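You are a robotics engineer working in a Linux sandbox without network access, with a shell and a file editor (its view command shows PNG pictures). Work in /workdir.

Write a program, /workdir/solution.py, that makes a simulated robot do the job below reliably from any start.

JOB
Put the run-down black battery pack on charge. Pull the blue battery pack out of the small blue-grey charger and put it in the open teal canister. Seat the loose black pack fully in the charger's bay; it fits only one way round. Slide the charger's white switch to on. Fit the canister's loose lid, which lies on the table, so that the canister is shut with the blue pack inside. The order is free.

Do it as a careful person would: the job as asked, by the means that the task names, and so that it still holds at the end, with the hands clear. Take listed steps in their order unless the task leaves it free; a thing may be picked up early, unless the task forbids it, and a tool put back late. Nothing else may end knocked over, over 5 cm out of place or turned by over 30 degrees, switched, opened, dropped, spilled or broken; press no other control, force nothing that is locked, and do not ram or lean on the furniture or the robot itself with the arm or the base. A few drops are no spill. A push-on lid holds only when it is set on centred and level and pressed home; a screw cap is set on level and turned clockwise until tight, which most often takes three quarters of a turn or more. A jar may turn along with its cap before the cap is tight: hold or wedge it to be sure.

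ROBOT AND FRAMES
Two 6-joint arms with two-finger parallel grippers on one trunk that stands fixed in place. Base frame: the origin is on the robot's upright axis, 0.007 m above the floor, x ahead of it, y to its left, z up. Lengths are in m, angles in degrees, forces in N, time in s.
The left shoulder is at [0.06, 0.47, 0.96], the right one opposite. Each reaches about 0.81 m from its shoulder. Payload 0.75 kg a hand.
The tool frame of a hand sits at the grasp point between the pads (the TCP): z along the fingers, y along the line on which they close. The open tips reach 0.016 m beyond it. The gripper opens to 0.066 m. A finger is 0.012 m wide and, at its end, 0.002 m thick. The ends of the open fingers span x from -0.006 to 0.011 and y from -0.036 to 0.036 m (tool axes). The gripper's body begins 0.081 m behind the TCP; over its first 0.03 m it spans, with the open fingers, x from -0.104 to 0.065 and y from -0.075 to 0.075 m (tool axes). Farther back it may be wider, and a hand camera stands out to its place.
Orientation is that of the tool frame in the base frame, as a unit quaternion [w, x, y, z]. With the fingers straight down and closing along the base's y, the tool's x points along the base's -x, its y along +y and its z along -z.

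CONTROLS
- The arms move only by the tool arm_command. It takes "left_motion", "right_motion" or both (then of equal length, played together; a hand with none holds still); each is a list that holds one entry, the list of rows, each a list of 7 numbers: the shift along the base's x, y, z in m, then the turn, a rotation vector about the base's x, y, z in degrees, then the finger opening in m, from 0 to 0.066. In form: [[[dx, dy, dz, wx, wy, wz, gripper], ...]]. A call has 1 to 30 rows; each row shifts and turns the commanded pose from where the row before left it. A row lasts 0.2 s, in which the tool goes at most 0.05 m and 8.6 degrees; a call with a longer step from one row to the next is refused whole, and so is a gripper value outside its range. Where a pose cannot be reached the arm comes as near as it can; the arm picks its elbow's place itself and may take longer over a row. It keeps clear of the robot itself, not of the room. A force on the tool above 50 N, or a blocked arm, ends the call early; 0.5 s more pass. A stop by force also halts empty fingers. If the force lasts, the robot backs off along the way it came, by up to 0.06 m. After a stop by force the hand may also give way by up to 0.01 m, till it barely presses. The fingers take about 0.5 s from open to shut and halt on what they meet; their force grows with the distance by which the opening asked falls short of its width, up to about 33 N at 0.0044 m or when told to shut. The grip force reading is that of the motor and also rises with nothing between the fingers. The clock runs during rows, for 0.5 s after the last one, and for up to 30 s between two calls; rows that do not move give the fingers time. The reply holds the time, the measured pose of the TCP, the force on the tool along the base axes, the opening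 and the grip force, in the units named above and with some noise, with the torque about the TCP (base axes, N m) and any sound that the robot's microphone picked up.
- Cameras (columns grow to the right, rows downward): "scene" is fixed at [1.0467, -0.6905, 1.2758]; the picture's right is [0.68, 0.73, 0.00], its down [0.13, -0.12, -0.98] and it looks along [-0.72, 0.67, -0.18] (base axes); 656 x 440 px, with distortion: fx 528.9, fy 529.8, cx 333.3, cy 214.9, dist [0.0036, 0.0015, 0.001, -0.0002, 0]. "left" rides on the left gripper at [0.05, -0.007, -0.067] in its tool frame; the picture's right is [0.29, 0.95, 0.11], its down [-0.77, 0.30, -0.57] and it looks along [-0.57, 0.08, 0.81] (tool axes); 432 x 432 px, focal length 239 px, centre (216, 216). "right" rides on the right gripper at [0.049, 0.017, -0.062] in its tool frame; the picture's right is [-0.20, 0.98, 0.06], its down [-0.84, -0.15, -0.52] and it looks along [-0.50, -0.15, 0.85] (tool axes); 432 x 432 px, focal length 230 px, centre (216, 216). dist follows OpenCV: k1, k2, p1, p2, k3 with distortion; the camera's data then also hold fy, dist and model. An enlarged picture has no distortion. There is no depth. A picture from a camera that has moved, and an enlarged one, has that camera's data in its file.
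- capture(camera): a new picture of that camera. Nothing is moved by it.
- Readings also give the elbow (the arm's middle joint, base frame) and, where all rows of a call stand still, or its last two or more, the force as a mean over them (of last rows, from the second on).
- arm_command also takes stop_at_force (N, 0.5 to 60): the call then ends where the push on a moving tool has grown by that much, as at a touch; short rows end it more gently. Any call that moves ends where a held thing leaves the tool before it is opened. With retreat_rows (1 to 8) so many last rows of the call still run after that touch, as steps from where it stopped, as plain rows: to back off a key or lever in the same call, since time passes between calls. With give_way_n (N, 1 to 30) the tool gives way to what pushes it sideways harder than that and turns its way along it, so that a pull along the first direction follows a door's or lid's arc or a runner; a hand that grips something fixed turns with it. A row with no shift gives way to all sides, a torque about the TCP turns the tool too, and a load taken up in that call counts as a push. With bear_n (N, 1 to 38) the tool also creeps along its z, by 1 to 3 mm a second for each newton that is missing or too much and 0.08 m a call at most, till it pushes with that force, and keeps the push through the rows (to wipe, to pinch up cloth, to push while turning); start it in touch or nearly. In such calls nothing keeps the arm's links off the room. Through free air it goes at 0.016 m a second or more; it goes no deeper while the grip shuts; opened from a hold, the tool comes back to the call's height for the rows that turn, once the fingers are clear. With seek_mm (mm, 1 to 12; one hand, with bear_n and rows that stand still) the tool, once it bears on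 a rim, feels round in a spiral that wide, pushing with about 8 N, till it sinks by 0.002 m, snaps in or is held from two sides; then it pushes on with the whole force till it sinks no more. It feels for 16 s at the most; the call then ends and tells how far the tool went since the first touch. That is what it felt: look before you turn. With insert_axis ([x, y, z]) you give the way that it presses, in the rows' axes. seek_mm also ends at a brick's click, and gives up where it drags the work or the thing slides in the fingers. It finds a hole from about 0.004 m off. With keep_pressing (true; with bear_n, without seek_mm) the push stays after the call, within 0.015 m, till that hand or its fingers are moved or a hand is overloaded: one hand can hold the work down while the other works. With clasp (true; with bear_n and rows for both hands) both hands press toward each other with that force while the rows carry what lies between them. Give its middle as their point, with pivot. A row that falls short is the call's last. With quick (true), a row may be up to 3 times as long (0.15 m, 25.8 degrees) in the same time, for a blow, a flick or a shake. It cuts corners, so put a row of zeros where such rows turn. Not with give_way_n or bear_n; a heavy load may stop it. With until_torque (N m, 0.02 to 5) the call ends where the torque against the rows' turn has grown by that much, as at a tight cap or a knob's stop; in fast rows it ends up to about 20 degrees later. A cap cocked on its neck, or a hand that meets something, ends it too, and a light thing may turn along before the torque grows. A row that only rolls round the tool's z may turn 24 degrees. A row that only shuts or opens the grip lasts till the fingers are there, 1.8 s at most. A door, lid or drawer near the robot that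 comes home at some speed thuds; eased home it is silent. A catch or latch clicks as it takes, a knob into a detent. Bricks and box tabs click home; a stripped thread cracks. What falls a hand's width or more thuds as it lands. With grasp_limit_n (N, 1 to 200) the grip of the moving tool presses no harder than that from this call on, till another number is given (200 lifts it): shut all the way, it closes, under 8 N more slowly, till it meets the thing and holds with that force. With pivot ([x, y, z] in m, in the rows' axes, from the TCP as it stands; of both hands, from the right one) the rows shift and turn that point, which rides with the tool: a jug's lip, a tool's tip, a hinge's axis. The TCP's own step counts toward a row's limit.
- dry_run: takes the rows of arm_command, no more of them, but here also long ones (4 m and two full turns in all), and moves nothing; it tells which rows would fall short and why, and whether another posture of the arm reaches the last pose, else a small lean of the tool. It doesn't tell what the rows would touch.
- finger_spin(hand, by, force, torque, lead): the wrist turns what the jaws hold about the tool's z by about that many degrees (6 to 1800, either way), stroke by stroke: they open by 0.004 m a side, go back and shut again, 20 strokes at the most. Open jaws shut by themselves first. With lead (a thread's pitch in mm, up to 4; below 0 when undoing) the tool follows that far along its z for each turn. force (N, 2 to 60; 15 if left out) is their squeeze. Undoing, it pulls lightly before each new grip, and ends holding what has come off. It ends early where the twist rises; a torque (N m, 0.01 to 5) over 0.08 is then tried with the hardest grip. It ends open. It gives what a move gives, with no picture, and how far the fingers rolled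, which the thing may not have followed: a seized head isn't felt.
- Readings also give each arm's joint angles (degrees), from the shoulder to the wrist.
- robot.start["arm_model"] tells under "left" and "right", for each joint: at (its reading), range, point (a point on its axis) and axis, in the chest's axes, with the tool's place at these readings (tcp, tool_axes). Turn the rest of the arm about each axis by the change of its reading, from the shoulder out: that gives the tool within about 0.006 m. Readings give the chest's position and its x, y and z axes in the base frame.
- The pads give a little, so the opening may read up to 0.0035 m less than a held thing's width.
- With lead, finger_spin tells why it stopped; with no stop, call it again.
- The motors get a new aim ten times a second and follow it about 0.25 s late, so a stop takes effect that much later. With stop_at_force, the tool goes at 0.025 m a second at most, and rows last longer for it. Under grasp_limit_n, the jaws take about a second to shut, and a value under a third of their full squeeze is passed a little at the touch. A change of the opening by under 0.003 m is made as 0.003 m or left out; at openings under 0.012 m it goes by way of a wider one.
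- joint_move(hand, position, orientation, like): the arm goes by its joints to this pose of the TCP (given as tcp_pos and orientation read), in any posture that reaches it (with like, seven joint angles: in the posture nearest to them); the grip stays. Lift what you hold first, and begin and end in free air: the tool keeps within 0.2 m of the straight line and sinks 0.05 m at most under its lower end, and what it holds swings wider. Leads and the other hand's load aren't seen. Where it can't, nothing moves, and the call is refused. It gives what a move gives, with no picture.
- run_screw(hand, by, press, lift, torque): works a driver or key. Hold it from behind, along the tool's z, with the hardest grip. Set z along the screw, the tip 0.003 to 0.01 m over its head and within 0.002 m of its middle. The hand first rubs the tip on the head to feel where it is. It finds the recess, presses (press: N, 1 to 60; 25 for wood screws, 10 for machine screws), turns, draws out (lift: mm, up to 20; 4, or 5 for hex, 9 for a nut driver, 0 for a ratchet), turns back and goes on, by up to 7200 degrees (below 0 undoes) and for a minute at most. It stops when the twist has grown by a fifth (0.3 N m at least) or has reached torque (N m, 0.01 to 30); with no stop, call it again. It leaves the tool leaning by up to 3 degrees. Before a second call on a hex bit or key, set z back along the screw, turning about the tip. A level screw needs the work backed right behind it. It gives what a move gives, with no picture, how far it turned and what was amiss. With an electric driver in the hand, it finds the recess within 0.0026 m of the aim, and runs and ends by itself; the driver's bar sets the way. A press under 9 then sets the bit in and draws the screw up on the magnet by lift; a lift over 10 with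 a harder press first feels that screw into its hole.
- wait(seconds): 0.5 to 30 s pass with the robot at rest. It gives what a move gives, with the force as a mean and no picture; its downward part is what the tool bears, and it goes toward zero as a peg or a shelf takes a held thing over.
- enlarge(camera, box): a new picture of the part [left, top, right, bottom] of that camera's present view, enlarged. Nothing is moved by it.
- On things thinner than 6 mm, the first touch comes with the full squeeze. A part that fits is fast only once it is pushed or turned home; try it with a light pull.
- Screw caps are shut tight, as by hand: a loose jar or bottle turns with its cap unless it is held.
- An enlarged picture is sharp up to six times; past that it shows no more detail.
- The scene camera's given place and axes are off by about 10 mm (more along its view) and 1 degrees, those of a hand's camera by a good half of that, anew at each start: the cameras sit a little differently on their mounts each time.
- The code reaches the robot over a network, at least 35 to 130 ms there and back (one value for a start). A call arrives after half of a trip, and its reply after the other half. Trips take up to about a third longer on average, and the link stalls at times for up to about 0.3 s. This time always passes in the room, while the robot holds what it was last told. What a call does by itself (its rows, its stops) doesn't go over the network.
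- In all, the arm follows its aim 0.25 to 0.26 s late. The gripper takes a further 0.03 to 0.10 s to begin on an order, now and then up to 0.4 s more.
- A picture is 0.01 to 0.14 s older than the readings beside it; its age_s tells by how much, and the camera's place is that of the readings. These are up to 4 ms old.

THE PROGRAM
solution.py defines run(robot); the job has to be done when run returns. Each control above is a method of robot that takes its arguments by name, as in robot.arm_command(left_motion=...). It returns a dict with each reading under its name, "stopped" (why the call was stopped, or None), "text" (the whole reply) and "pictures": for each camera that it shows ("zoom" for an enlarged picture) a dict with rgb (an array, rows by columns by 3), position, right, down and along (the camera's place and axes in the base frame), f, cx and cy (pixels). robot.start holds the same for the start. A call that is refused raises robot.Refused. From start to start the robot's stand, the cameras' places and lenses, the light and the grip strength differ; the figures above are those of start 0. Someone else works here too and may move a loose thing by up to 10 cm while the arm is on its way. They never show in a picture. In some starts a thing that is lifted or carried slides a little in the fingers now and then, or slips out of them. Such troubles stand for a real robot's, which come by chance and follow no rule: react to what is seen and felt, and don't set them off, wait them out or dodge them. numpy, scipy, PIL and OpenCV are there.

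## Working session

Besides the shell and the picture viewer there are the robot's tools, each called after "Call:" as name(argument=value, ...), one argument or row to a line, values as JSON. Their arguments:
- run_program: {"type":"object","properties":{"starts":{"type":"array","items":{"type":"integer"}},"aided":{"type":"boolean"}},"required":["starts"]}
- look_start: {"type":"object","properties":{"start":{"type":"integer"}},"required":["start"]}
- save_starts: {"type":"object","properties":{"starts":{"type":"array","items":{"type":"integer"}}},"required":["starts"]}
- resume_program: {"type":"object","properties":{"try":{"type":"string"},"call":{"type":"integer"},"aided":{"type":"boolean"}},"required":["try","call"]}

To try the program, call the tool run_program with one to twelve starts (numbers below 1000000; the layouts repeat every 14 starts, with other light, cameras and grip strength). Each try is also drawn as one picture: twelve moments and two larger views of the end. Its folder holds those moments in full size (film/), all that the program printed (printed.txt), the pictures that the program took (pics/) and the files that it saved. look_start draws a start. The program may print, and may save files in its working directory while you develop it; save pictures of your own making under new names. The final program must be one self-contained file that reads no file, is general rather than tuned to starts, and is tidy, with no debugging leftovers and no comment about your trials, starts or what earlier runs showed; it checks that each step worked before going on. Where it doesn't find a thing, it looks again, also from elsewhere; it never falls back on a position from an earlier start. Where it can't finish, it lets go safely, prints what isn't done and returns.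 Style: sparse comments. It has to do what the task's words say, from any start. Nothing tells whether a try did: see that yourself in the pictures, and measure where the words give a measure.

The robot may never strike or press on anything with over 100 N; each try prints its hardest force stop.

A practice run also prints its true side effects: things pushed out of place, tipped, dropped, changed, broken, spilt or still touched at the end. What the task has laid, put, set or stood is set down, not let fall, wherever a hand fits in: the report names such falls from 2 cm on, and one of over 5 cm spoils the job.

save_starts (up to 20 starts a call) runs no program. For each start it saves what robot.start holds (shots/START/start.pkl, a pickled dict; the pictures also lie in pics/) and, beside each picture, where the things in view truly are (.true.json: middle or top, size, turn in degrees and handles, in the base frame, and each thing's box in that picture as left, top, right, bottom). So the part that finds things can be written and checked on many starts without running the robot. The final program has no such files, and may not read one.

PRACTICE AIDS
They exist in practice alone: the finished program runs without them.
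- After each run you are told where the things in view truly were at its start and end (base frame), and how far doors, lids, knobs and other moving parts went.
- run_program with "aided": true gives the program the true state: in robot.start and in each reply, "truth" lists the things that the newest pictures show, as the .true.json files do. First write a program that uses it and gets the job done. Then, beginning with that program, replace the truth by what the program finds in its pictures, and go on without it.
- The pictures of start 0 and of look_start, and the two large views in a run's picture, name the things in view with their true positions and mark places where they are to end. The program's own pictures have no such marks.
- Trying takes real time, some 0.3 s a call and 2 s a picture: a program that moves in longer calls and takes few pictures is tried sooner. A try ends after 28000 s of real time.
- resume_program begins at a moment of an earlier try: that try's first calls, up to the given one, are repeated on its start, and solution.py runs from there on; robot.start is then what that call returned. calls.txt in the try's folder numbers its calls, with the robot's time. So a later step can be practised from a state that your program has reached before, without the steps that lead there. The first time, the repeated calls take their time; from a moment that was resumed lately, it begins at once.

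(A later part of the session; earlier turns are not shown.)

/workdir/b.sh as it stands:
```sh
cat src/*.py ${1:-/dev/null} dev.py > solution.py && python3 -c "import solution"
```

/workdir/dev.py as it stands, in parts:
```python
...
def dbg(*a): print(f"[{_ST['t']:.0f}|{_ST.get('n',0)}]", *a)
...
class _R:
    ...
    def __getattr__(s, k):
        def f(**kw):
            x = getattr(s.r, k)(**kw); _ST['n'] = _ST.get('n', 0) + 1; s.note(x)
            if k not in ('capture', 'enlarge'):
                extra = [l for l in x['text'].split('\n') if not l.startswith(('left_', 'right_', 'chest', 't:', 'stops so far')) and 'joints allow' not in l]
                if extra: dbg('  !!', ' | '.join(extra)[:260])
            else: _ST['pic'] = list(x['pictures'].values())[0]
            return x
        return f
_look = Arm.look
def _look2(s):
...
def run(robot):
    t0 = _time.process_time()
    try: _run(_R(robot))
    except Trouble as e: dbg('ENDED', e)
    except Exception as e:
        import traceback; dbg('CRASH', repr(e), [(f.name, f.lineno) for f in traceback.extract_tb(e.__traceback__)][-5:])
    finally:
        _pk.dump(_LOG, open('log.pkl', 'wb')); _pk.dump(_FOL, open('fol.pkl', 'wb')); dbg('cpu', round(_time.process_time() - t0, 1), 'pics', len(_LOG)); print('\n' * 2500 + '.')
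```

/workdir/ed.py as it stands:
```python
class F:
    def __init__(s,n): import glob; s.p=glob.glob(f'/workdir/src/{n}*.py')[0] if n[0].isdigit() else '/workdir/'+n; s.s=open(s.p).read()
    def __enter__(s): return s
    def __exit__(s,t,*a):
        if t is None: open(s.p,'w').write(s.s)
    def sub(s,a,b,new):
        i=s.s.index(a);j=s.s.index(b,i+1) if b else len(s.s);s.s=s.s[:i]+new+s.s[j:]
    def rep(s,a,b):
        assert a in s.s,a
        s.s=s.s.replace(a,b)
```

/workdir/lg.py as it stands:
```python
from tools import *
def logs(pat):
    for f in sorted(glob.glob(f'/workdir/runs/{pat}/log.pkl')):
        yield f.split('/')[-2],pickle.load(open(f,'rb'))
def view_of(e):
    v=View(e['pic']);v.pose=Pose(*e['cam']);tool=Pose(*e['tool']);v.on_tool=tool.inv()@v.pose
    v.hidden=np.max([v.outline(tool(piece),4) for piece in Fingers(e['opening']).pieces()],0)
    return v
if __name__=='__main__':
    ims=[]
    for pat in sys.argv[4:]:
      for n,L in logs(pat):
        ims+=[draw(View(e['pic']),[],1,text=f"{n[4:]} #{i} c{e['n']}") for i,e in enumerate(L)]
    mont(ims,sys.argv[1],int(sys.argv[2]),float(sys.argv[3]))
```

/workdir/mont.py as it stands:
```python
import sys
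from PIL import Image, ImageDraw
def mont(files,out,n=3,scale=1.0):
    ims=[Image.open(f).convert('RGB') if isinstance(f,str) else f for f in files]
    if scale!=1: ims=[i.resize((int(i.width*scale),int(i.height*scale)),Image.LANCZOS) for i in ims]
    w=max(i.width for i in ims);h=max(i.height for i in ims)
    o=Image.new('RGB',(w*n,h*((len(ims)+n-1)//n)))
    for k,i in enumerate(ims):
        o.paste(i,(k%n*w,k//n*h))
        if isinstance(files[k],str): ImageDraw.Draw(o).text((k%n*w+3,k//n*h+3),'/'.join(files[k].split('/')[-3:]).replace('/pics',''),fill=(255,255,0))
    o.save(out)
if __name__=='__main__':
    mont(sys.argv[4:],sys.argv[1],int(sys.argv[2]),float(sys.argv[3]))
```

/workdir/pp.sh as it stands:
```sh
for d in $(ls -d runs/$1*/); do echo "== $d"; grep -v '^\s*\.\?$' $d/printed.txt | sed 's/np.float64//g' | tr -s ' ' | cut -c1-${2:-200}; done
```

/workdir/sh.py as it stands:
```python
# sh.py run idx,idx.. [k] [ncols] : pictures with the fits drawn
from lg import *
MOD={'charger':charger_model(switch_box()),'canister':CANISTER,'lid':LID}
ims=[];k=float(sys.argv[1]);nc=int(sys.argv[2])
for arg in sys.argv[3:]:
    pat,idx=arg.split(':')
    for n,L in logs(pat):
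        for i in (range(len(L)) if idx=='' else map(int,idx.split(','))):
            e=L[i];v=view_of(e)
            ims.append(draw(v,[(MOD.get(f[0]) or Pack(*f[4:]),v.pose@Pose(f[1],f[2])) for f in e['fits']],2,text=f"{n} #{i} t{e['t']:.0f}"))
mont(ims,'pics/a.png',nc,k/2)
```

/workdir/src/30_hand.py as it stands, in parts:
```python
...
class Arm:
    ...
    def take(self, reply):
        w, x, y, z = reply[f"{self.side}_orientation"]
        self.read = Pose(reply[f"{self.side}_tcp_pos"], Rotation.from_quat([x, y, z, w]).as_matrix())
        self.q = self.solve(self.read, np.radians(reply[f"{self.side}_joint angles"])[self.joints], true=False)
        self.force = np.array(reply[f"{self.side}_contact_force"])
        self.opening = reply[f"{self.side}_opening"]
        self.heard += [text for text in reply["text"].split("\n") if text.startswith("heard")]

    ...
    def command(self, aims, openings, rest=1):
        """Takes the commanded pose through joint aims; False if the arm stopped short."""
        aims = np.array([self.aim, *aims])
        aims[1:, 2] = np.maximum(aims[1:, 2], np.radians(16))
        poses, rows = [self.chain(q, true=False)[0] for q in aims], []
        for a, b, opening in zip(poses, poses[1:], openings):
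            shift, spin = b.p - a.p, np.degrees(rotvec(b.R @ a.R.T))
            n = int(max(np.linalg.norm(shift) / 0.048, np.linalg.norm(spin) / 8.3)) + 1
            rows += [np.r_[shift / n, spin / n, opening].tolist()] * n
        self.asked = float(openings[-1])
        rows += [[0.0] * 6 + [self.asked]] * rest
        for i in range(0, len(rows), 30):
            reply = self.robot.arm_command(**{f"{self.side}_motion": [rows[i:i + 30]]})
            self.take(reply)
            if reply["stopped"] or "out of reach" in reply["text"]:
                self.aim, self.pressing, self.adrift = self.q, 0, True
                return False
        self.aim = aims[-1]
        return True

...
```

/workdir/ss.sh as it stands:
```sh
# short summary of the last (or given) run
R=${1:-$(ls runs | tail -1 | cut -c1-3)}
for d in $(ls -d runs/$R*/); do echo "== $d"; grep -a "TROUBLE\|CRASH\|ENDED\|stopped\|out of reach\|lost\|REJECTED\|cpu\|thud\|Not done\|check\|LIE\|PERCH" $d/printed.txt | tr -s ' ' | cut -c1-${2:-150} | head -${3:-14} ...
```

Call:
run_program(
  starts=[3,4,5,7],
  aided=true,
)

```text
start 3: the program ran to its end; ended at 10 s after 4 calls; force stops 0; side effects: none; picture: runs/027_start3/film.png
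truly, at the start (base frame, m): battery charger middle [0.594, -0.115, 0.922], turned -86.0 degrees; blue battery pack middle [0.614, -0.114, 0.952], turned -86.0 degrees; canister middle [0.443, 0.035, 0.971], turned -86.0 degrees; black battery pack middle [0.414, -0.192, 0.918], turned -80.0 degrees; charger bay top [0.614, -0.114, 0.937], turned -86.0 degrees; charger switch middle [0.567, -0.129, 0.94], slid to 0.0 (shut 0.0, open 0.014); wooden word sign middle [0.485, 0.64, 0.947], turned -64.0 degrees; battery charger cord middle [0.596, -0.329, 0.915]; battery charger plug middle [0.667, -0.431, 0.943], turned -86.0 degrees
truly, at the end (base frame, m): battery charger middle [0.594, -0.115, 0.922], turned -86.0 degrees; blue battery pack middle [0.614, -0.114, 0.952], turned -86.0 degrees; canister middle [0.443, 0.035, 0.971], turned -86.0 degrees; black battery pack middle [0.414, -0.192, 0.918], turned -80.0 degrees; charger bay top [0.614, -0.114, 0.937], turned -86.0 degrees; charger switch middle [0.567, -0.129, 0.94], slid to 0.0 (shut 0.0, open 0.014); wooden word sign middle [0.485, 0.64, 0.947], turned -64.0 degrees; battery charger cord middle [0.596, -0.329, 0.915]; lid middle [0.614, 0.024, 0.925], turned -73.0 degrees; battery charger plug middle [0.667, -0.431, 0.943], turned -86.0 degrees
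truly, parts that move: charger switch slides from 0 (shut) to 14 (open) mm: 0 at the start, 0 to 0 on the way, 0 at the end



































































































































































































































































































































































































































































































































































































































































































































































































































































































































































































































































































































































































































































































































































































































































































































































































































































































































































































































































































































































































































































































































































































































































































































































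






























































































































































































































.

start 4: the program ran to its end; ended at 10 s after 4 calls; force stops 0; side effects: none; picture: runs/027_start4/film.png
truly, at the start (base frame, m): battery charger middle [0.611, -0.273, 0.918], turned -95.0 degrees; blue battery pack middle [0.631, -0.274, 0.947], turned -95.0 degrees; canister middle [0.485, -0.101, 0.966], turned -95.0 degrees; black battery pack middle [0.44, -0.34, 0.914], turned -110.0 degrees; charger bay top [0.631, -0.274, 0.933], turned -95.0 degrees; charger switch middle [0.582, -0.282, 0.936], slid to 0.0 (shut 0.0, open 0.014)
truly, at the end (base frame, m): battery charger middle [0.611, -0.273, 0.918], turned -95.0 degrees; blue battery pack middle [0.631, -0.274, 0.947], turned -95.0 degrees; canister middle [0.485, -0.101, 0.966], turned -95.0 degrees; black battery pack middle [0.44, -0.34, 0.914], turned -110.0 degrees; charger bay top [0.631, -0.274, 0.933], turned -95.0 degrees; charger switch middle [0.582, -0.282, 0.936], slid to 0.0 (shut 0.0, open 0.014); lid middle [0.673, -0.112, 0.921], turned -149.0 degrees
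truly, parts that move: charger switch slides from 0 (shut) to 14 (open) mm: 0 at the start, 0 to 0 on the way, 0 at the end



































































































































































































































































































































































































































































































































































































































































































































































































































































































































































































































































































































































































































































































































































































































































































































































































































































































































































































































































































































































































































































































































































































































































































































































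






























































































































































































































.

start 5: the program ran to its end; ended at 11 s after 4 calls; force stops 0; side effects: none; picture: runs/027_start5/film.png
truly, at the start (base frame, m): battery charger middle [0.611, 0.121, 0.916], turned -84.0 degrees; blue battery pack middle [0.631, 0.124, 0.945], turned -84.0 degrees; canister middle [0.454, 0.265, 0.964], turned -84.0 degrees; black battery pack middle [0.438, 0.0, 0.912], turned -71.0 degrees; charger bay top [0.631, 0.124, 0.931], turned -84.0 degrees; charger switch middle [0.584, 0.106, 0.934], slid to 0.0 (shut 0.0, open 0.014); lid middle [0.599, 0.345, 0.919], turned -60.0 degrees
truly, at the end (base frame, m): battery charger middle [0.611, 0.121, 0.916], turned -84.0 degrees; blue battery pack middle [0.631, 0.124, 0.945], turned -84.0 degrees; canister middle [0.454, 0.265, 0.964], turned -84.0 degrees; black battery pack middle [0.438, 0.0, 0.912], turned -71.0 degrees; charger bay top [0.631, 0.124, 0.931], turned -84.0 degrees; charger switch middle [0.584, 0.106, 0.934], slid to 0.0 (shut 0.0, open 0.014); lid middle [0.599, 0.345, 0.919], turned -60.0 degrees
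truly, parts that move: charger switch slides from 0 (shut) to 14 (open) mm: 0 at the start, 0 to 0 on the way, 0 at the end



































































































































































































































































































































































































































































































































































































































































































































































































































































































































































































































































































































































































































































































































































































































































































































































































































































































































































































































































































































































































































































































































































































































































































































































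






























































































































































































































.

start 7: the program ran to its end; ended at 11 s after 4 calls; force stops 0; side effects: none; picture: runs/027_start7/film.png
truly, at the start (base frame, m): battery charger middle [0.563, 0.176, 0.925], turned -92.0 degrees; blue battery pack middle [0.583, 0.175, 0.955], turned -92.0 degrees; canister middle [0.428, 0.341, 0.974], turned -92.0 degrees; black battery pack middle [0.365, 0.126, 0.921], turned -84.0 degrees; charger bay top [0.583, 0.175, 0.94], turned -92.0 degrees; charger switch middle [0.534, 0.165, 0.943], slid to 0.0 (shut 0.0, open 0.014)
truly, at the end (base frame, m): battery charger middle [0.563, 0.176, 0.925], turned -92.0 degrees; blue battery pack middle [0.583, 0.175, 0.955], turned -92.0 degrees; canister middle [0.428, 0.341, 0.974], turned -92.0 degrees; black battery pack middle [0.365, 0.126, 0.921], turned -84.0 degrees; charger bay top [0.583, 0.175, 0.94], turned -92.0 degrees; charger switch middle [0.534, 0.165, 0.943], slid to 0.0 (shut 0.0, open 0.014); lid middle [0.606, 0.386, 0.928], turned -121.0 degrees; battery charger cord middle [0.542, -0.037, 0.918]; book middle [0.809, 0.145, 1.019], turned -75.0 degrees
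truly, parts that move: charger switch slides from 0 (shut) to 14 (open) mm: 0 at the start, 0 to 0 on the way, 0 at the end



































































































































































































































































































































































































































































































































































































































































































































































































































































































































































































































































































































































































































































































































































































































































































































































































































































































































































































































































































































































































































































































































































































































































































































































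






























































































































































































































.
```

```bash
cd /workdir && sed -i 's/Not done\\|CHECK/Not done\\|check\\|LIE\\|PERCH/' ss.sh && ./ss.sh "" 170 24
```

```text
== runs/027_start3/
[10|4] CRASH KeyError('right_orientation') [('_blook2', 1481), ('look', 920), ('_look2', 1460), ('look', 666), ('take', 490)]
[10|4] cpu 0.0 pics 0
== runs/027_start4/
[10|4] CRASH KeyError('right_orientation') [('_blook2', 1481), ('look', 920), ('_look2', 1460), ('look', 666), ('take', 490)]
[10|4] cpu 0.1 pics 0
== runs/027_start5/
[10|4] CRASH KeyError('left_orientation') [('_blook2', 1481), ('look', 920), ('_look2', 1460), ('look', 666), ('take', 490)]
[10|4] cpu 0.1 pics 0
== runs/027_start7/
[11|4] CRASH KeyError('left_orientation') [('_blook2', 1481), ('look', 920), ('_look2', 1460), ('look', 666), ('take', 490)]
[11|4] cpu 0.1 pics 0
```

```bash
cd /workdir && python3 - <<'E'
from ed import F
with F('30') as f:
    f.rep('''        self.take(reply)
        view = self''','''        self.listen(reply)
        view = self''')
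    f.rep('''        self.heard += [text''','''        self.listen(reply)

    def listen(self, reply):
        self.heard += [text''')
with F('dev.py') as f:
    f.rep("print('\\n' * 2500 + '.')","print(' ' * 2500 + '.')")
    f.rep("            else: _ST['pic'] = list(x['pictures'].values())[0]\n","            else:\n                _ST['pic'] = list(x['pictures'].values())[0]\n                if 'heard' in x['text']: dbg('  !! capture', x['text'][:200])\n")
E
./b.sh
```

```text
(no output)
```

Call:
run_program(
  starts=[5],
  aided=true,
)

```text
start 5: the program ran to its end; ended at 217 s after 95 calls; force stops 0; side effects: none; picture: runs/028_start5/film.png
truly, at the start (base frame, m): battery charger middle [0.611, 0.121, 0.916], turned -84.0 degrees; blue battery pack middle [0.631, 0.124, 0.945], turned -84.0 degrees; canister middle [0.454, 0.265, 0.964], turned -84.0 degrees; black battery pack middle [0.438, 0.0, 0.912], turned -71.0 degrees; charger bay top [0.631, 0.124, 0.931], turned -84.0 degrees; charger switch middle [0.584, 0.106, 0.934], slid to 0.0 (shut 0.0, open 0.014); lid middle [0.599, 0.345, 0.919], turned -60.0 degrees
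truly, at the end (base frame, m): battery charger middle [0.61, 0.122, 0.916], turned -84.0 degrees; canister middle [0.454, 0.265, 0.964], turned -83.0 degrees; black battery pack middle [0.5, 0.092, 0.912], turned -14.0 degrees; charger bay top [0.629, 0.124, 0.931], turned -84.0 degrees; charger switch middle [0.583, 0.107, 0.934], slid to 0.0 (shut 0.0, open 0.014)
truly, parts that move: charger switch slides from 0 (shut) to 14 (open) mm: 0 at the start, 0 to 0 on the way, 0 at the end
                                                                                                                                                                                                                                                                                                                                                                                                                                                                                                                                                                                                                                                                                                                                                                                                                                                                                                                                                                                                                                                                                                                                                                                                                                                                                                                                                                                                                                                                                                                                                                                                                                                                                                                                                                                                                                                                                                                                                                              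                                                                                                                                                                                                                                                                                                                                                                                                                                                                                                                                                                                                                    .
```

```bash
cd /workdir && ./ss.sh "" 170 24
```

```text
== runs/028_start5/
[10|5] look#1 canis,lid,black : charg 0.86/1[-7 -2 -5] canis 1.00/0[-7 -5 -2] lid 0.94/0[-9 -4 -2] black 0.83/0[-8 -1 -2] LIE h46 top[ 0 -1 0] truetilt 0
[99|50] check blue_is_inside True
[152|69] TROUBLE there is no room for the hand
[156|71] TROUBLE there is no room for the hand
[160|73] TROUBLE there is no room for the hand
[164|75] TROUBLE there is no room for the hand
[169|77] TROUBLE there is no room for the hand
[173|79] TROUBLE there is no room for the hand
[177|81] TROUBLE there is no room for the hand
[182|83] TROUBLE there is no room for the hand
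Stopped: there is no room for the hand. Not done: seat the black pack, switch the charger on, shut the canister.
[217|95] cpu 19.4 pics 17
```

```bash
cd /workdir && ./pp.sh 028 150 | head -62 | grep -v "grip 0.066"; python3 sh.py 1 3 028_start5:1
```

```text
== runs/028_start5/
[10|4] look#0 charg : charg 0.86/2[-5 -4 -4]
[10|5] look#1 canis,lid,black : charg 0.86/1[-7 -2 -5] canis 1.00/0[-7 -5 -2] lid 0.94/0[-9 -4 -2] black 0.83/0[-8 -1 -2] LIE h46 top[ 0 -1 0] truetil
[10|5] STEP pull_blue
[23|7] look#2 charg : charg 0.91/2[-12 -4 -4]
[27|9] settle [ 0 0 -2] o59.2 z944.0 L45 F-5 [20 1 29] yaw 0 tilt 0/0 @[611 121 916]
[28|10] grip 0 o41.5 z944.1 L45 F0 [20 0 29] yaw 0 tilt 0/0 @[611 122 916]
[29|11] grip 0.045 o44.5 z944.1 L45 F-4 [20 0 29] yaw 0 tilt 0/0 @[611 122 916]
[32|13] touch_down -0.5 o44.5 z938.7 L45 F6 [20 0 29] yaw 0 tilt 0/0 @[611 122 916]
[33|14] bear 16 o44.5 z937.8 L44 F19 [20 0 29] yaw 0 tilt 0/0 @[610 122 916]
[35|15] grip 0 o41.1 z937.8 L44 F24 [20 0 29] yaw 0 tilt 0/0 @[610 122 916]
[36|16] !! heard: pop
[36|16] pressmove 16 [-1.2 0.4 0. ] o41.5 L41.6 F[-0. 1. 17.] [20 0 31] yaw 0 tilt 2/0 @[609 122 916]
[38|17] bear 0 o41.5 z939.7 L41 F-0 [21 0 31] yaw 0 tilt 2/0 @[609 122 916]
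[40|18] lift 0.03 o41.5 z969.8 L41 F-6 [20 -1 61] yaw 0 tilt 2/0 @[610 122 916]
[40|19] look#3 : HELD 0.82 d[-1. 0.1 0.8] r[0.5 1.6 0.4] tilt 1/2
[40|19] STEP stow_blue
[44|21] look#4 : HELD 0.99 d[-0.5 -0.1 -0.4] r[-0.7 0.9 0.5] tilt 2/1 charg 0.92/7[-10 -5 2]
[50|24] touch_down 0.1 o41.5 z913.2 L42 F10 [ 30 -179 -49] yaw -19 tilt 2/0 @[454 265 964]
[54|26] lift 0.04 o65.6 z955.0 L43 F-8 [ 29 -180 -52] yaw -23 tilt 0/0 @[454 265 964]
[68|30] look#5 blue : lid 0.92/6[-9 -2 -1] blue 0.99/1[-11 -2 0]
[73|34] settle [2 0 4][ 2 -1 12][1 0 2] o45.6 z935.5 L8 F6 [ 29 -180 -52] yaw -23 tilt 0/0 @[454 265 964]
[75|35] grip 0 o22.8 z935.5 L8 F7 [ 29 -180 -52] yaw -23 tilt 0/0 @[454 265 964]
[76|36] lift 0.015 o22.8 z952.0 L8 F-7 [ 29 -180 -36] yaw -23 tilt 0/0 @[454 265 964]
[76|37] look#6 : HELD 0.90 d[-0.2 0.5 -0.9] r[-0.7 -1. -0.3] tilt 1/0
[84|40] look#7 canis : HELD 0.93 d[-0.4 0.4 0.4] r[ 0.2 1.4 -0.4] tilt 8/8 canis 0.99/0[-11 -3 0] lid 0.98/2[-9 -3 0]
[89|43] settle [-1 0 -1] o22.8 z996.8 L14 F6 [ 1 -4 8] yaw 42 tilt 6/0 @[454 265 964]
[92|45] grip 0.0278 o27.9 z971.5 L14 F6 [ 4 -10 -48] yaw 46 tilt 0/0 @[454 265 964]
[94|46] grip 0.02 o19.7 z971.6 L14 F7 [ 4 -10 -48] yaw 46 tilt 0/0 @[454 265 964]
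[99|49] look#8 canis : canis 1.00/1[-10 -4 0] lid 0.96/0[-9 -3 0]
[99|50] look#9 : canis 1.00/0[-10 -4 0] lid 0.96/0[-9 -3 0]
[99|50] check blue_is_inside True
[99|50] STEP seat_black
[103|52] look#10 black : black 0.98/10[-13 -2 0]
[119|56] look#11 black : 
[125|58] look#12 black : charg 0.89/4[-10 -4 -1]
[128|60] look#13 black : black 0.78/1[-12 -3 -1]
[146|64] look#14 black : black 0.89/8[-12 -1 -1]
[150|66] settle [ 0 0 -1] o45.2 z923.2 L25 F1 [-187 -163 -4] yaw 10 tilt 0/0 @[610 122 916]
[151|67] grip 0 o22.8 z923.5 L25 F0 [-188 -163 -4] yaw 10 tilt 0/0 @[610 122 916]
[152|68] lift 0.015 o22.8 z937.5 L25 F-8 [-187 -162 10] yaw 10 tilt 0/0 @[610 122 916]
[152|69] look#15 : HELD 0.94 d[-1.2 0.7 0.9] r[-0.6 -1.7 -0.3] tilt 2/0
[152|69] TROUBLE there is no room for the hand
[154|70] grip 0 o22.8 z937.6 L25 F-8 [-187 -162 10] yaw 10 tilt 0/0 @[610 122 916]
[156|71] lift 0.03 o22.8 z966.0 L25 F-7 [-186 -162 39] yaw 10 tilt 0/0 @[610 122 916]
[156|71] STEP seat_black
[156|71] TROUBLE there is no room for the hand
[158|72] grip 0 o22.8 z966.0 L25 F-7 [-186 -162 39] yaw 10 tilt 0/0 @[610 122 916]
[160|73] lift 0.03 o22.8 z994.3 L25 F-1 [-185 -162 67] yaw 10 tilt 0/0 @[610 122 916]
[160|73] STEP seat_black
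[160|73] TROUBLE there is no room for the hand
[162|74] grip 0 o22.8 z994.3 L25 F-1 [-185 -162 67] yaw 10 tilt 0/0 @[610 122 916]
[164|75] lift 0.03 o22.8 z1029.5 L25 F6 [-190 -151 102] yaw 10 tilt 0/0 @[610 122 916]
[164|75] STEP seat_black
[164|75] TROUBLE there is no room for the hand
[166|76] grip 0 o22.8 z1029.1 L25 F6 [-190 -151 101] yaw 10 tilt 0/0 @[610 122 916]
[169|77] lift 0.03 o22.8 z1061.8 L25 F-8 [-198 -138 134] yaw 10 tilt 1/0 @[610 122 916]
[169|77] STEP seat_black
[169|77] TROUBLE there is no room for the hand
[170|78] grip 0 o22.8 z1061.8 L25 F-9 [-198 -138 134] yaw 10 tilt 1/0 @[610 122 916]
```

```bash
cd /workdir && cat > an4.py <<'E'
from tools import *
F=pickle.load(open(glob.glob(f'runs/{sys.argv[1]}*/fol.pkl')[0],'rb'))
for e in F:
    if e['n'] and int(sys.argv[2])<=e['n']<=int(sys.argv[3]):
        d=np.degrees
        print(e['n'],len(e['path']),e['press'],'want',d(e['path'][-1]-e['q0'])[1:5].round(1),'last',d(e['path'][-1]-np.vstack([e['q0'],e['path']])[-2])[1:3].round(2),'err',d(e['q']-e['path'][-1])[1:5].round(1),'lead',d(e['aim']-e['q'])[1:5].round(1),e['way'][1:5],'q',d(e['q'])[1:3].round())
E
python3 an4.py 028 26 45; python3 an4.py 026_start15 34 41
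```

```text
26 46 None want [ 22.6 -55.4  42.8  61.2] last [ 0.04 -0.08] err [-0.1  0.1 -0.3 -0.2] lead [-0.2 -0.9 -0.1  0.3] [1 0 1 1] q [51. 25.]
30 5 None want [ 0.5  5.4  0.5 -5.8] last [0.28 0.74] err [ 0.6  2.3 -0.2 -1.5] lead [-0.8 -2.2  0.   1.1] [1 1 1 0] q [52. 33.]
31 1 None want [-1.4  1.5  0.2 -1.5] last [-1.38  1.55] err [ 0.9 -2.4 -0.1  1.5] lead [-3.6  0.5  0.  -0.7] [0 1 1 0] q [52. 32.]
32 1 None want [-0.9  2.4  0.1 -1.5] last [-0.86  2.44] err [-0.3 -1.6 -0.1  0.9] lead [-3.2  0.4  0.  -0.5] [0 1 1 0] q [50. 33.]
33 2 None want [ 0.3  1.6  0.1 -0.9] last [0.18 0.77] err [-0.2  0.1 -0.1 -0.1] lead [-0.3 -0.9  0.1  0.2] [1 1 1 0] q [50. 34.]
35 4 None want [ 1.2 -5.1  0.   3.9] last [ 0.38 -1.46] err [-0.4  0.4 -0.1 -0.3] lead [-0.1 -1.3  0.1  0.6] [1 0 1 1] q [51. 29.]
37 30 None want [-45.5  45.9  -3.6 -10.4] last [-0.27  1.01] err [-1.  -1.3 -0.2  0.8] lead [-2.4  0.4 -0.1 -0.7] [0 1 0 0] q [ 5. 74.]
40 2 None want [ 1.   1.2  0.3 -0.6] last [0.51 0.58] err [-0.  -0.4  0.  -0. ] lead [-0.3  0.6 -0.1 -0.6] [1 1 1 0] q [ 6. 75.]
41 11 None want [  2.2  17.7   0.2 -19.4] last [0.75 0.92] err [-0.3  0.2 -0.2 -0.3] lead [-0.   0.2  0.2 -0.3] [1 1 1 0] q [ 8. 92.]
42 1 None want [ 0.7  0.2  0.3 -0.6] last [0.66 0.24] err [-0.   0.2  0.2 -0.1] lead [-0.1  0.1 -0.1 -0.4] [1 1 1 0] q [ 9. 93.]
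43 5 0 want [ 1.7  2.5 -0.1 -4.2] last [0.24 0.66] err [ 0.   0.1  0.2 -0. ] lead [-0.1  0.1 -0.2 -0.4] [1 1 1 0] q [10. 95.]
34 24 None want [  8.7 -42.   -1.2  14.1] last [0.75 0.  ] err [-1.1  1.  -0.2 -0.8] lead [ 0.5 -2.   0.1  0.7] [1 0 0 0] q [38. 29.]
36 10 None want [ 9.2  0.9 -2.6 -0.5] last [-0.1   2.17] err [0.1 0.1 0.1 0.3] lead [-2.7 -0.  -0.1  0.2] [0 1 0 0] q [47. 30.]
37 1 None want [-0.1  0.8 -0.2 -1.2] last [-0.09  0.78] err [-0.1 -0.4  0.1  0.9] lead [-2.6  0.4 -0.1 -0.6] [0 1 0 0] q [47. 30.]
38 1 None want [ 0.1  0.4 -0.1 -0.9] last [0.11 0.37] err [ 0.5  0.8 -0.2 -0.5] lead [-0.4 -0.7  0.1  0.6] [1 1 0 0] q [47. 31.]
39 2 None want [-0.5 -0.8  0.2  0.5] last [-0.25 -0.44] err [-0.3  0.9  0.2 -0.7] lead [-2.3 -2.6  0.1  1.2] [0 0 1 1] q [47. 31.]
40 5 0 want [-0.3  5.  -0.2 -4.7] last [-0.31  1.54] err [ 0.1 -0.   0.1  0.4] lead [-2.6 -0.1 -0.1 -0.2] [0 1 0 0] q [46. 36.]
```

```bash
cd /workdir && cat > an5.py <<'E'
from tools import *
E=[]
for f in sorted(glob.glob('runs/0*/fol.pkl')):
    if int(f[5:8])<int(sys.argv[1]): continue
    E+=[dict(e,f=f) for e in pickle.load(open(f,'rb')) if e['press'] is None]
print(len(E))
d=np.degrees
rows=[]
for e in E:
    J=e['J']*np.array([1,1,1,.3,.3,.3])[:,None];U,S,V=np.linalg.svd(J);n=V[-1]*np.sign(V[-1][2])
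    L=d(e['aim']-e['q']);rows.append([d(e['q'][2]),S[-1],L@n,*L[[1,2,4]],*e['way'][[1,2,4]],*n[[1,2,4]]])
R=np.array(rows)
for lo,hi in((0,27),(27,33),(33,40),(40,48),(48,58),(58,70),(70,90),(90,140)):
    r=R[(R[:,0]>=lo)&(R[:,0]<hi)]
    if len(r)<6: continue
    A=np.c_[r[:,2],np.ones(len(r)),r[:,8]];c=np.linalg.lstsq(A,r[:,5],rcond=None)[0]
    print(lo,len(r),'sig %.3f'%r[:,1].mean(),'n',r[:,9:].mean(0).round(2),'sing sd %.2f'%r[:,2].std(),'lead5~',c.round(2),'res %.2f'%(A@c-r[:,5]).std(),' lead3 by(w2,w3)',[ '%.1f±%.1f'%(r[m,4].mean(),r[m,4].std()) if m.any() else '-' for a in(0,1) for b in(0,1) for m in[(r[:,6]==a)&(r[:,7]==b)]])
E
python3 an5.py 25
```

```text
309
0 9 sig 0.021 n [-0.4   0.8  -0.44] sing sd 1.68 lead5~ [-0.36 -0.   -0.  ] res 0.16  lead3 by(w2,w3) ['1.8±0.6', '1.9±1.0', '0.3±0.9', '-']
27 12 sig 0.033 n [-0.4   0.79 -0.46] sing sd 1.45 lead5~ [-0.4   0.21 -0.1 ] res 0.21  lead3 by(w2,w3) ['-2.6±0.0', '0.3±0.2', '-1.1±0.6', '-1.4±0.7']
33 25 sig 0.042 n [-0.38  0.78 -0.45] sing sd 1.19 lead5~ [-0.33 -0.06  0.05] res 0.18  lead3 by(w2,w3) ['-0.8±0.5', '-0.0±0.3', '-1.2±0.8', '-0.7±0.2']
40 19 sig 0.054 n [-0.37  0.76 -0.46] sing sd 1.37 lead5~ [-0.32  0.07  0.06] res 0.19  lead3 by(w2,w3) ['-0.2±0.2', '-0.6±1.0', '-1.7±0.4', '-0.8±0.4']
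48 23 sig 0.070 n [-0.36  0.75 -0.51] sing sd 0.99 lead5~ [-0.38 -0.13  0.32] res 0.23  lead3 by(w2,w3) ['-0.7±0.8', '0.2±0.0', '-1.1±0.6', '-0.2±0.4']
58 35 sig 0.085 n [-0.37  0.74 -0.52] sing sd 0.66 lead5~ [-0.45 -0.12  0.49] res 0.23  lead3 by(w2,w3) ['-0.9±0.5', '0.4±0.2', '-0.4±0.4', '-0.1±0.3']
70 61 sig 0.099 n [-0.27  0.59 -0.45] sing sd 0.73 lead5~ [-0.26 -0.16  0.28] res 0.19  lead3 by(w2,w3) ['-0.9±0.3', '0.1±0.3', '-0.9±0.4', '0.1±0.3']
90 125 sig 0.103 n [-0.09  0.26 -0.15] sing sd 0.53 lead5~ [-0.2  -0.15  0.31] res 0.25  lead3 by(w2,w3) ['-0.8±0.5', '-0.0±0.3', '-0.8±0.3', '-0.2±0.3']
```

```bash
cd /workdir && cat > an6.py <<'E'
from tools import *
E=[]
for f in sorted(glob.glob('runs/0*/fol.pkl')):
    if int(f[5:8])<int(sys.argv[1]): continue
    E+=[dict(e,f=f) for e in pickle.load(open(f,'rb')) if e['press'] is None]
d=np.degrees
bend=np.array([d(e['q'][2]) for e in E]);bins=((0,33),(33,42),(42,52),(52,70),(70,140))
err=np.array([e['J'][:3]@(e['q']-e['path'][-1]) for e in E])*1e3
print('actual z',[np.sqrt((err[(bend>=a)&(bend<b),2]**2).mean()).round(1) for a,b in bins],'xy',[np.sqrt((err[(bend>=a)&(bend<b),:2]**2).sum(1).mean()).round(1) for a,b in bins])
for w in(.3,1):
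 for lam in(0,.02,.03,.04,.05,.07):
  for pw in (1,2):
    A=[];B=[]
    for e in E:
        U,S,V=np.linalg.svd(e['J']*np.array([1,1,1,w,w,w])[:,None]);G=V.T@np.diag(1+(lam/S)**pw)@V
        A.append(G@np.c_[np.diag(1-e['way']),np.diag(e['way'])]);B.append(d(e['aim']-e['q']))
    c=np.linalg.lstsq(np.vstack(A),np.hstack(B),rcond=None)[0]
    r=np.array([a@c-b for a,b in zip(A,B)]);z=np.array([e['J'][2]@np.radians(x) for e,x in zip(E,r)])*1e3
    print(w,lam,pw,r.std(0).round(2),[float(np.sqrt((z[(bend>=a)&(bend<b)]**2).mean()).round(1)) for a,b in bins],c[[1,7,2,8,4,10]].round(2))
E
python3 an6.py 25 | sed 's/np.float64//g'
```

```text
actual z [(5.9), (3.5), (3.3), (3.3), (3.5)] xy [(1.5), (1.5), (1.6), (1.9), (2.1)]
0.3 0 1 [0.17 0.55 0.6  0.26 0.41 0.32] [6.2, 5.6, 6.5, 4.3, 3.5] [-2.21 -0.27 -0.85 -0.05 -0.15  0.14]
0.3 0 2 [0.17 0.55 0.6  0.26 0.41 0.32] [6.2, 5.6, 6.5, 4.3, 3.5] [-2.21 -0.27 -0.85 -0.05 -0.15  0.14]
0.3 0.02 1 [0.17 0.54 0.58 0.26 0.4  0.32] [6.3, 5.8, 6.6, 4.6, 3.6] [-2.11 -0.29 -0.73 -0.11 -0.13  0.07]
0.3 0.02 2 [0.17 0.53 0.58 0.26 0.4  0.32] [6.2, 5.6, 6.4, 4.4, 3.6] [-2.23 -0.29 -0.76 -0.06 -0.14  0.07]
0.3 0.03 1 [0.17 0.54 0.58 0.27 0.4  0.32] [6.4, 5.9, 6.7, 4.7, 3.7] [-2.05 -0.29 -0.69 -0.15 -0.12  0.05]
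0.3 0.03 2 [0.17 0.52 0.57 0.26 0.39 0.32] [6.2, 5.7, 6.4, 4.5, 3.7] [-2.21 -0.31 -0.68 -0.1  -0.12  0.03]
0.3 0.04 1 [0.17 0.54 0.57 0.27 0.39 0.32] [6.5, 6.0, 6.9, 4.9, 3.8] [-2.   -0.3  -0.65 -0.17 -0.12  0.04]
0.3 0.04 2 [0.17 0.51 0.57 0.26 0.39 0.32] [6.3, 5.9, 6.6, 4.9, 3.9] [-2.14 -0.34 -0.6  -0.19 -0.1   0.02]
0.3 0.05 1 [0.17 0.54 0.57 0.27 0.39 0.32] [6.6, 6.2, 7.0, 5.1, 3.8] [-1.94 -0.31 -0.62 -0.2  -0.11  0.02]
0.3 0.05 2 [0.17 0.5  0.6  0.27 0.39 0.32] [6.7, 6.3, 7.0, 5.5, 4.2] [-2.04 -0.39 -0.53 -0.28 -0.09  0.02]
0.3 0.07 1 [0.17 0.53 0.58 0.27 0.39 0.32] [6.8, 6.4, 7.3, 5.5, 4.0] [-1.84 -0.32 -0.56 -0.24 -0.11  0.01]
0.3 0.07 2 [0.17 0.54 0.67 0.27 0.41 0.33] [7.9, 7.3, 8.3, 7.2, 4.7] [-1.78 -0.53 -0.47 -0.42 -0.07  0.05]
1 0 1 [0.17 0.55 0.6  0.26 0.41 0.32] [6.2, 5.6, 6.5, 4.3, 3.5] [-2.21 -0.27 -0.85 -0.05 -0.15  0.14]
1 0 2 [0.17 0.55 0.6  0.26 0.41 0.32] [6.2, 5.6, 6.5, 4.3, 3.5] [-2.21 -0.27 -0.85 -0.05 -0.15  0.14]
1 0.02 1 [0.17 0.54 0.58 0.26 0.4  0.32] [6.3, 5.8, 6.6, 4.5, 3.6] [-2.12 -0.29 -0.75 -0.11 -0.15  0.06]
1 0.02 2 [0.17 0.54 0.59 0.26 0.4  0.32] [6.2, 5.6, 6.4, 4.3, 3.5] [-2.22 -0.28 -0.78 -0.05 -0.15  0.09]
1 0.03 1 [0.17 0.54 0.58 0.27 0.4  0.32] [6.3, 5.8, 6.7, 4.6, 3.6] [-2.08 -0.29 -0.71 -0.14 -0.14  0.03]
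1 0.03 2 [0.17 0.53 0.57 0.26 0.4  0.32] [6.2, 5.7, 6.4, 4.4, 3.6] [-2.22 -0.3  -0.71 -0.08 -0.14  0.05]
1 0.04 1 [0.17 0.53 0.57 0.27 0.4  0.32] [6.4, 5.9, 6.8, 4.8, 3.7] [-2.03 -0.3  -0.68 -0.17 -0.14  0.01]
1 0.04 2 [0.17 0.51 0.57 0.26 0.39 0.32] [6.2, 5.8, 6.5, 4.6, 3.8] [-2.18 -0.32 -0.64 -0.13 -0.12  0.02]
1 0.05 1 [0.17 0.53 0.57 0.27 0.39 0.32] [6.5, 6.0, 6.9, 4.9, 3.7] [-1.98 -0.31 -0.65 -0.19 -0.14 -0.01]
1 0.05 2 [0.17 0.5  0.58 0.26 0.39 0.32] [6.4, 6.0, 6.7, 5.0, 4.0] [-2.12 -0.35 -0.58 -0.21 -0.11  0.01]
1 0.07 1 [0.17 0.53 0.57 0.27 0.39 0.32] [6.6, 6.2, 7.1, 5.2, 3.9] [-1.89 -0.32 -0.6  -0.23 -0.14 -0.04]
1 0.07 2 [0.17 0.51 0.63 0.27 0.39 0.33] [7.2, 6.7, 7.5, 6.3, 4.4] [-1.91 -0.45 -0.49 -0.36 -0.09  0.02]
```

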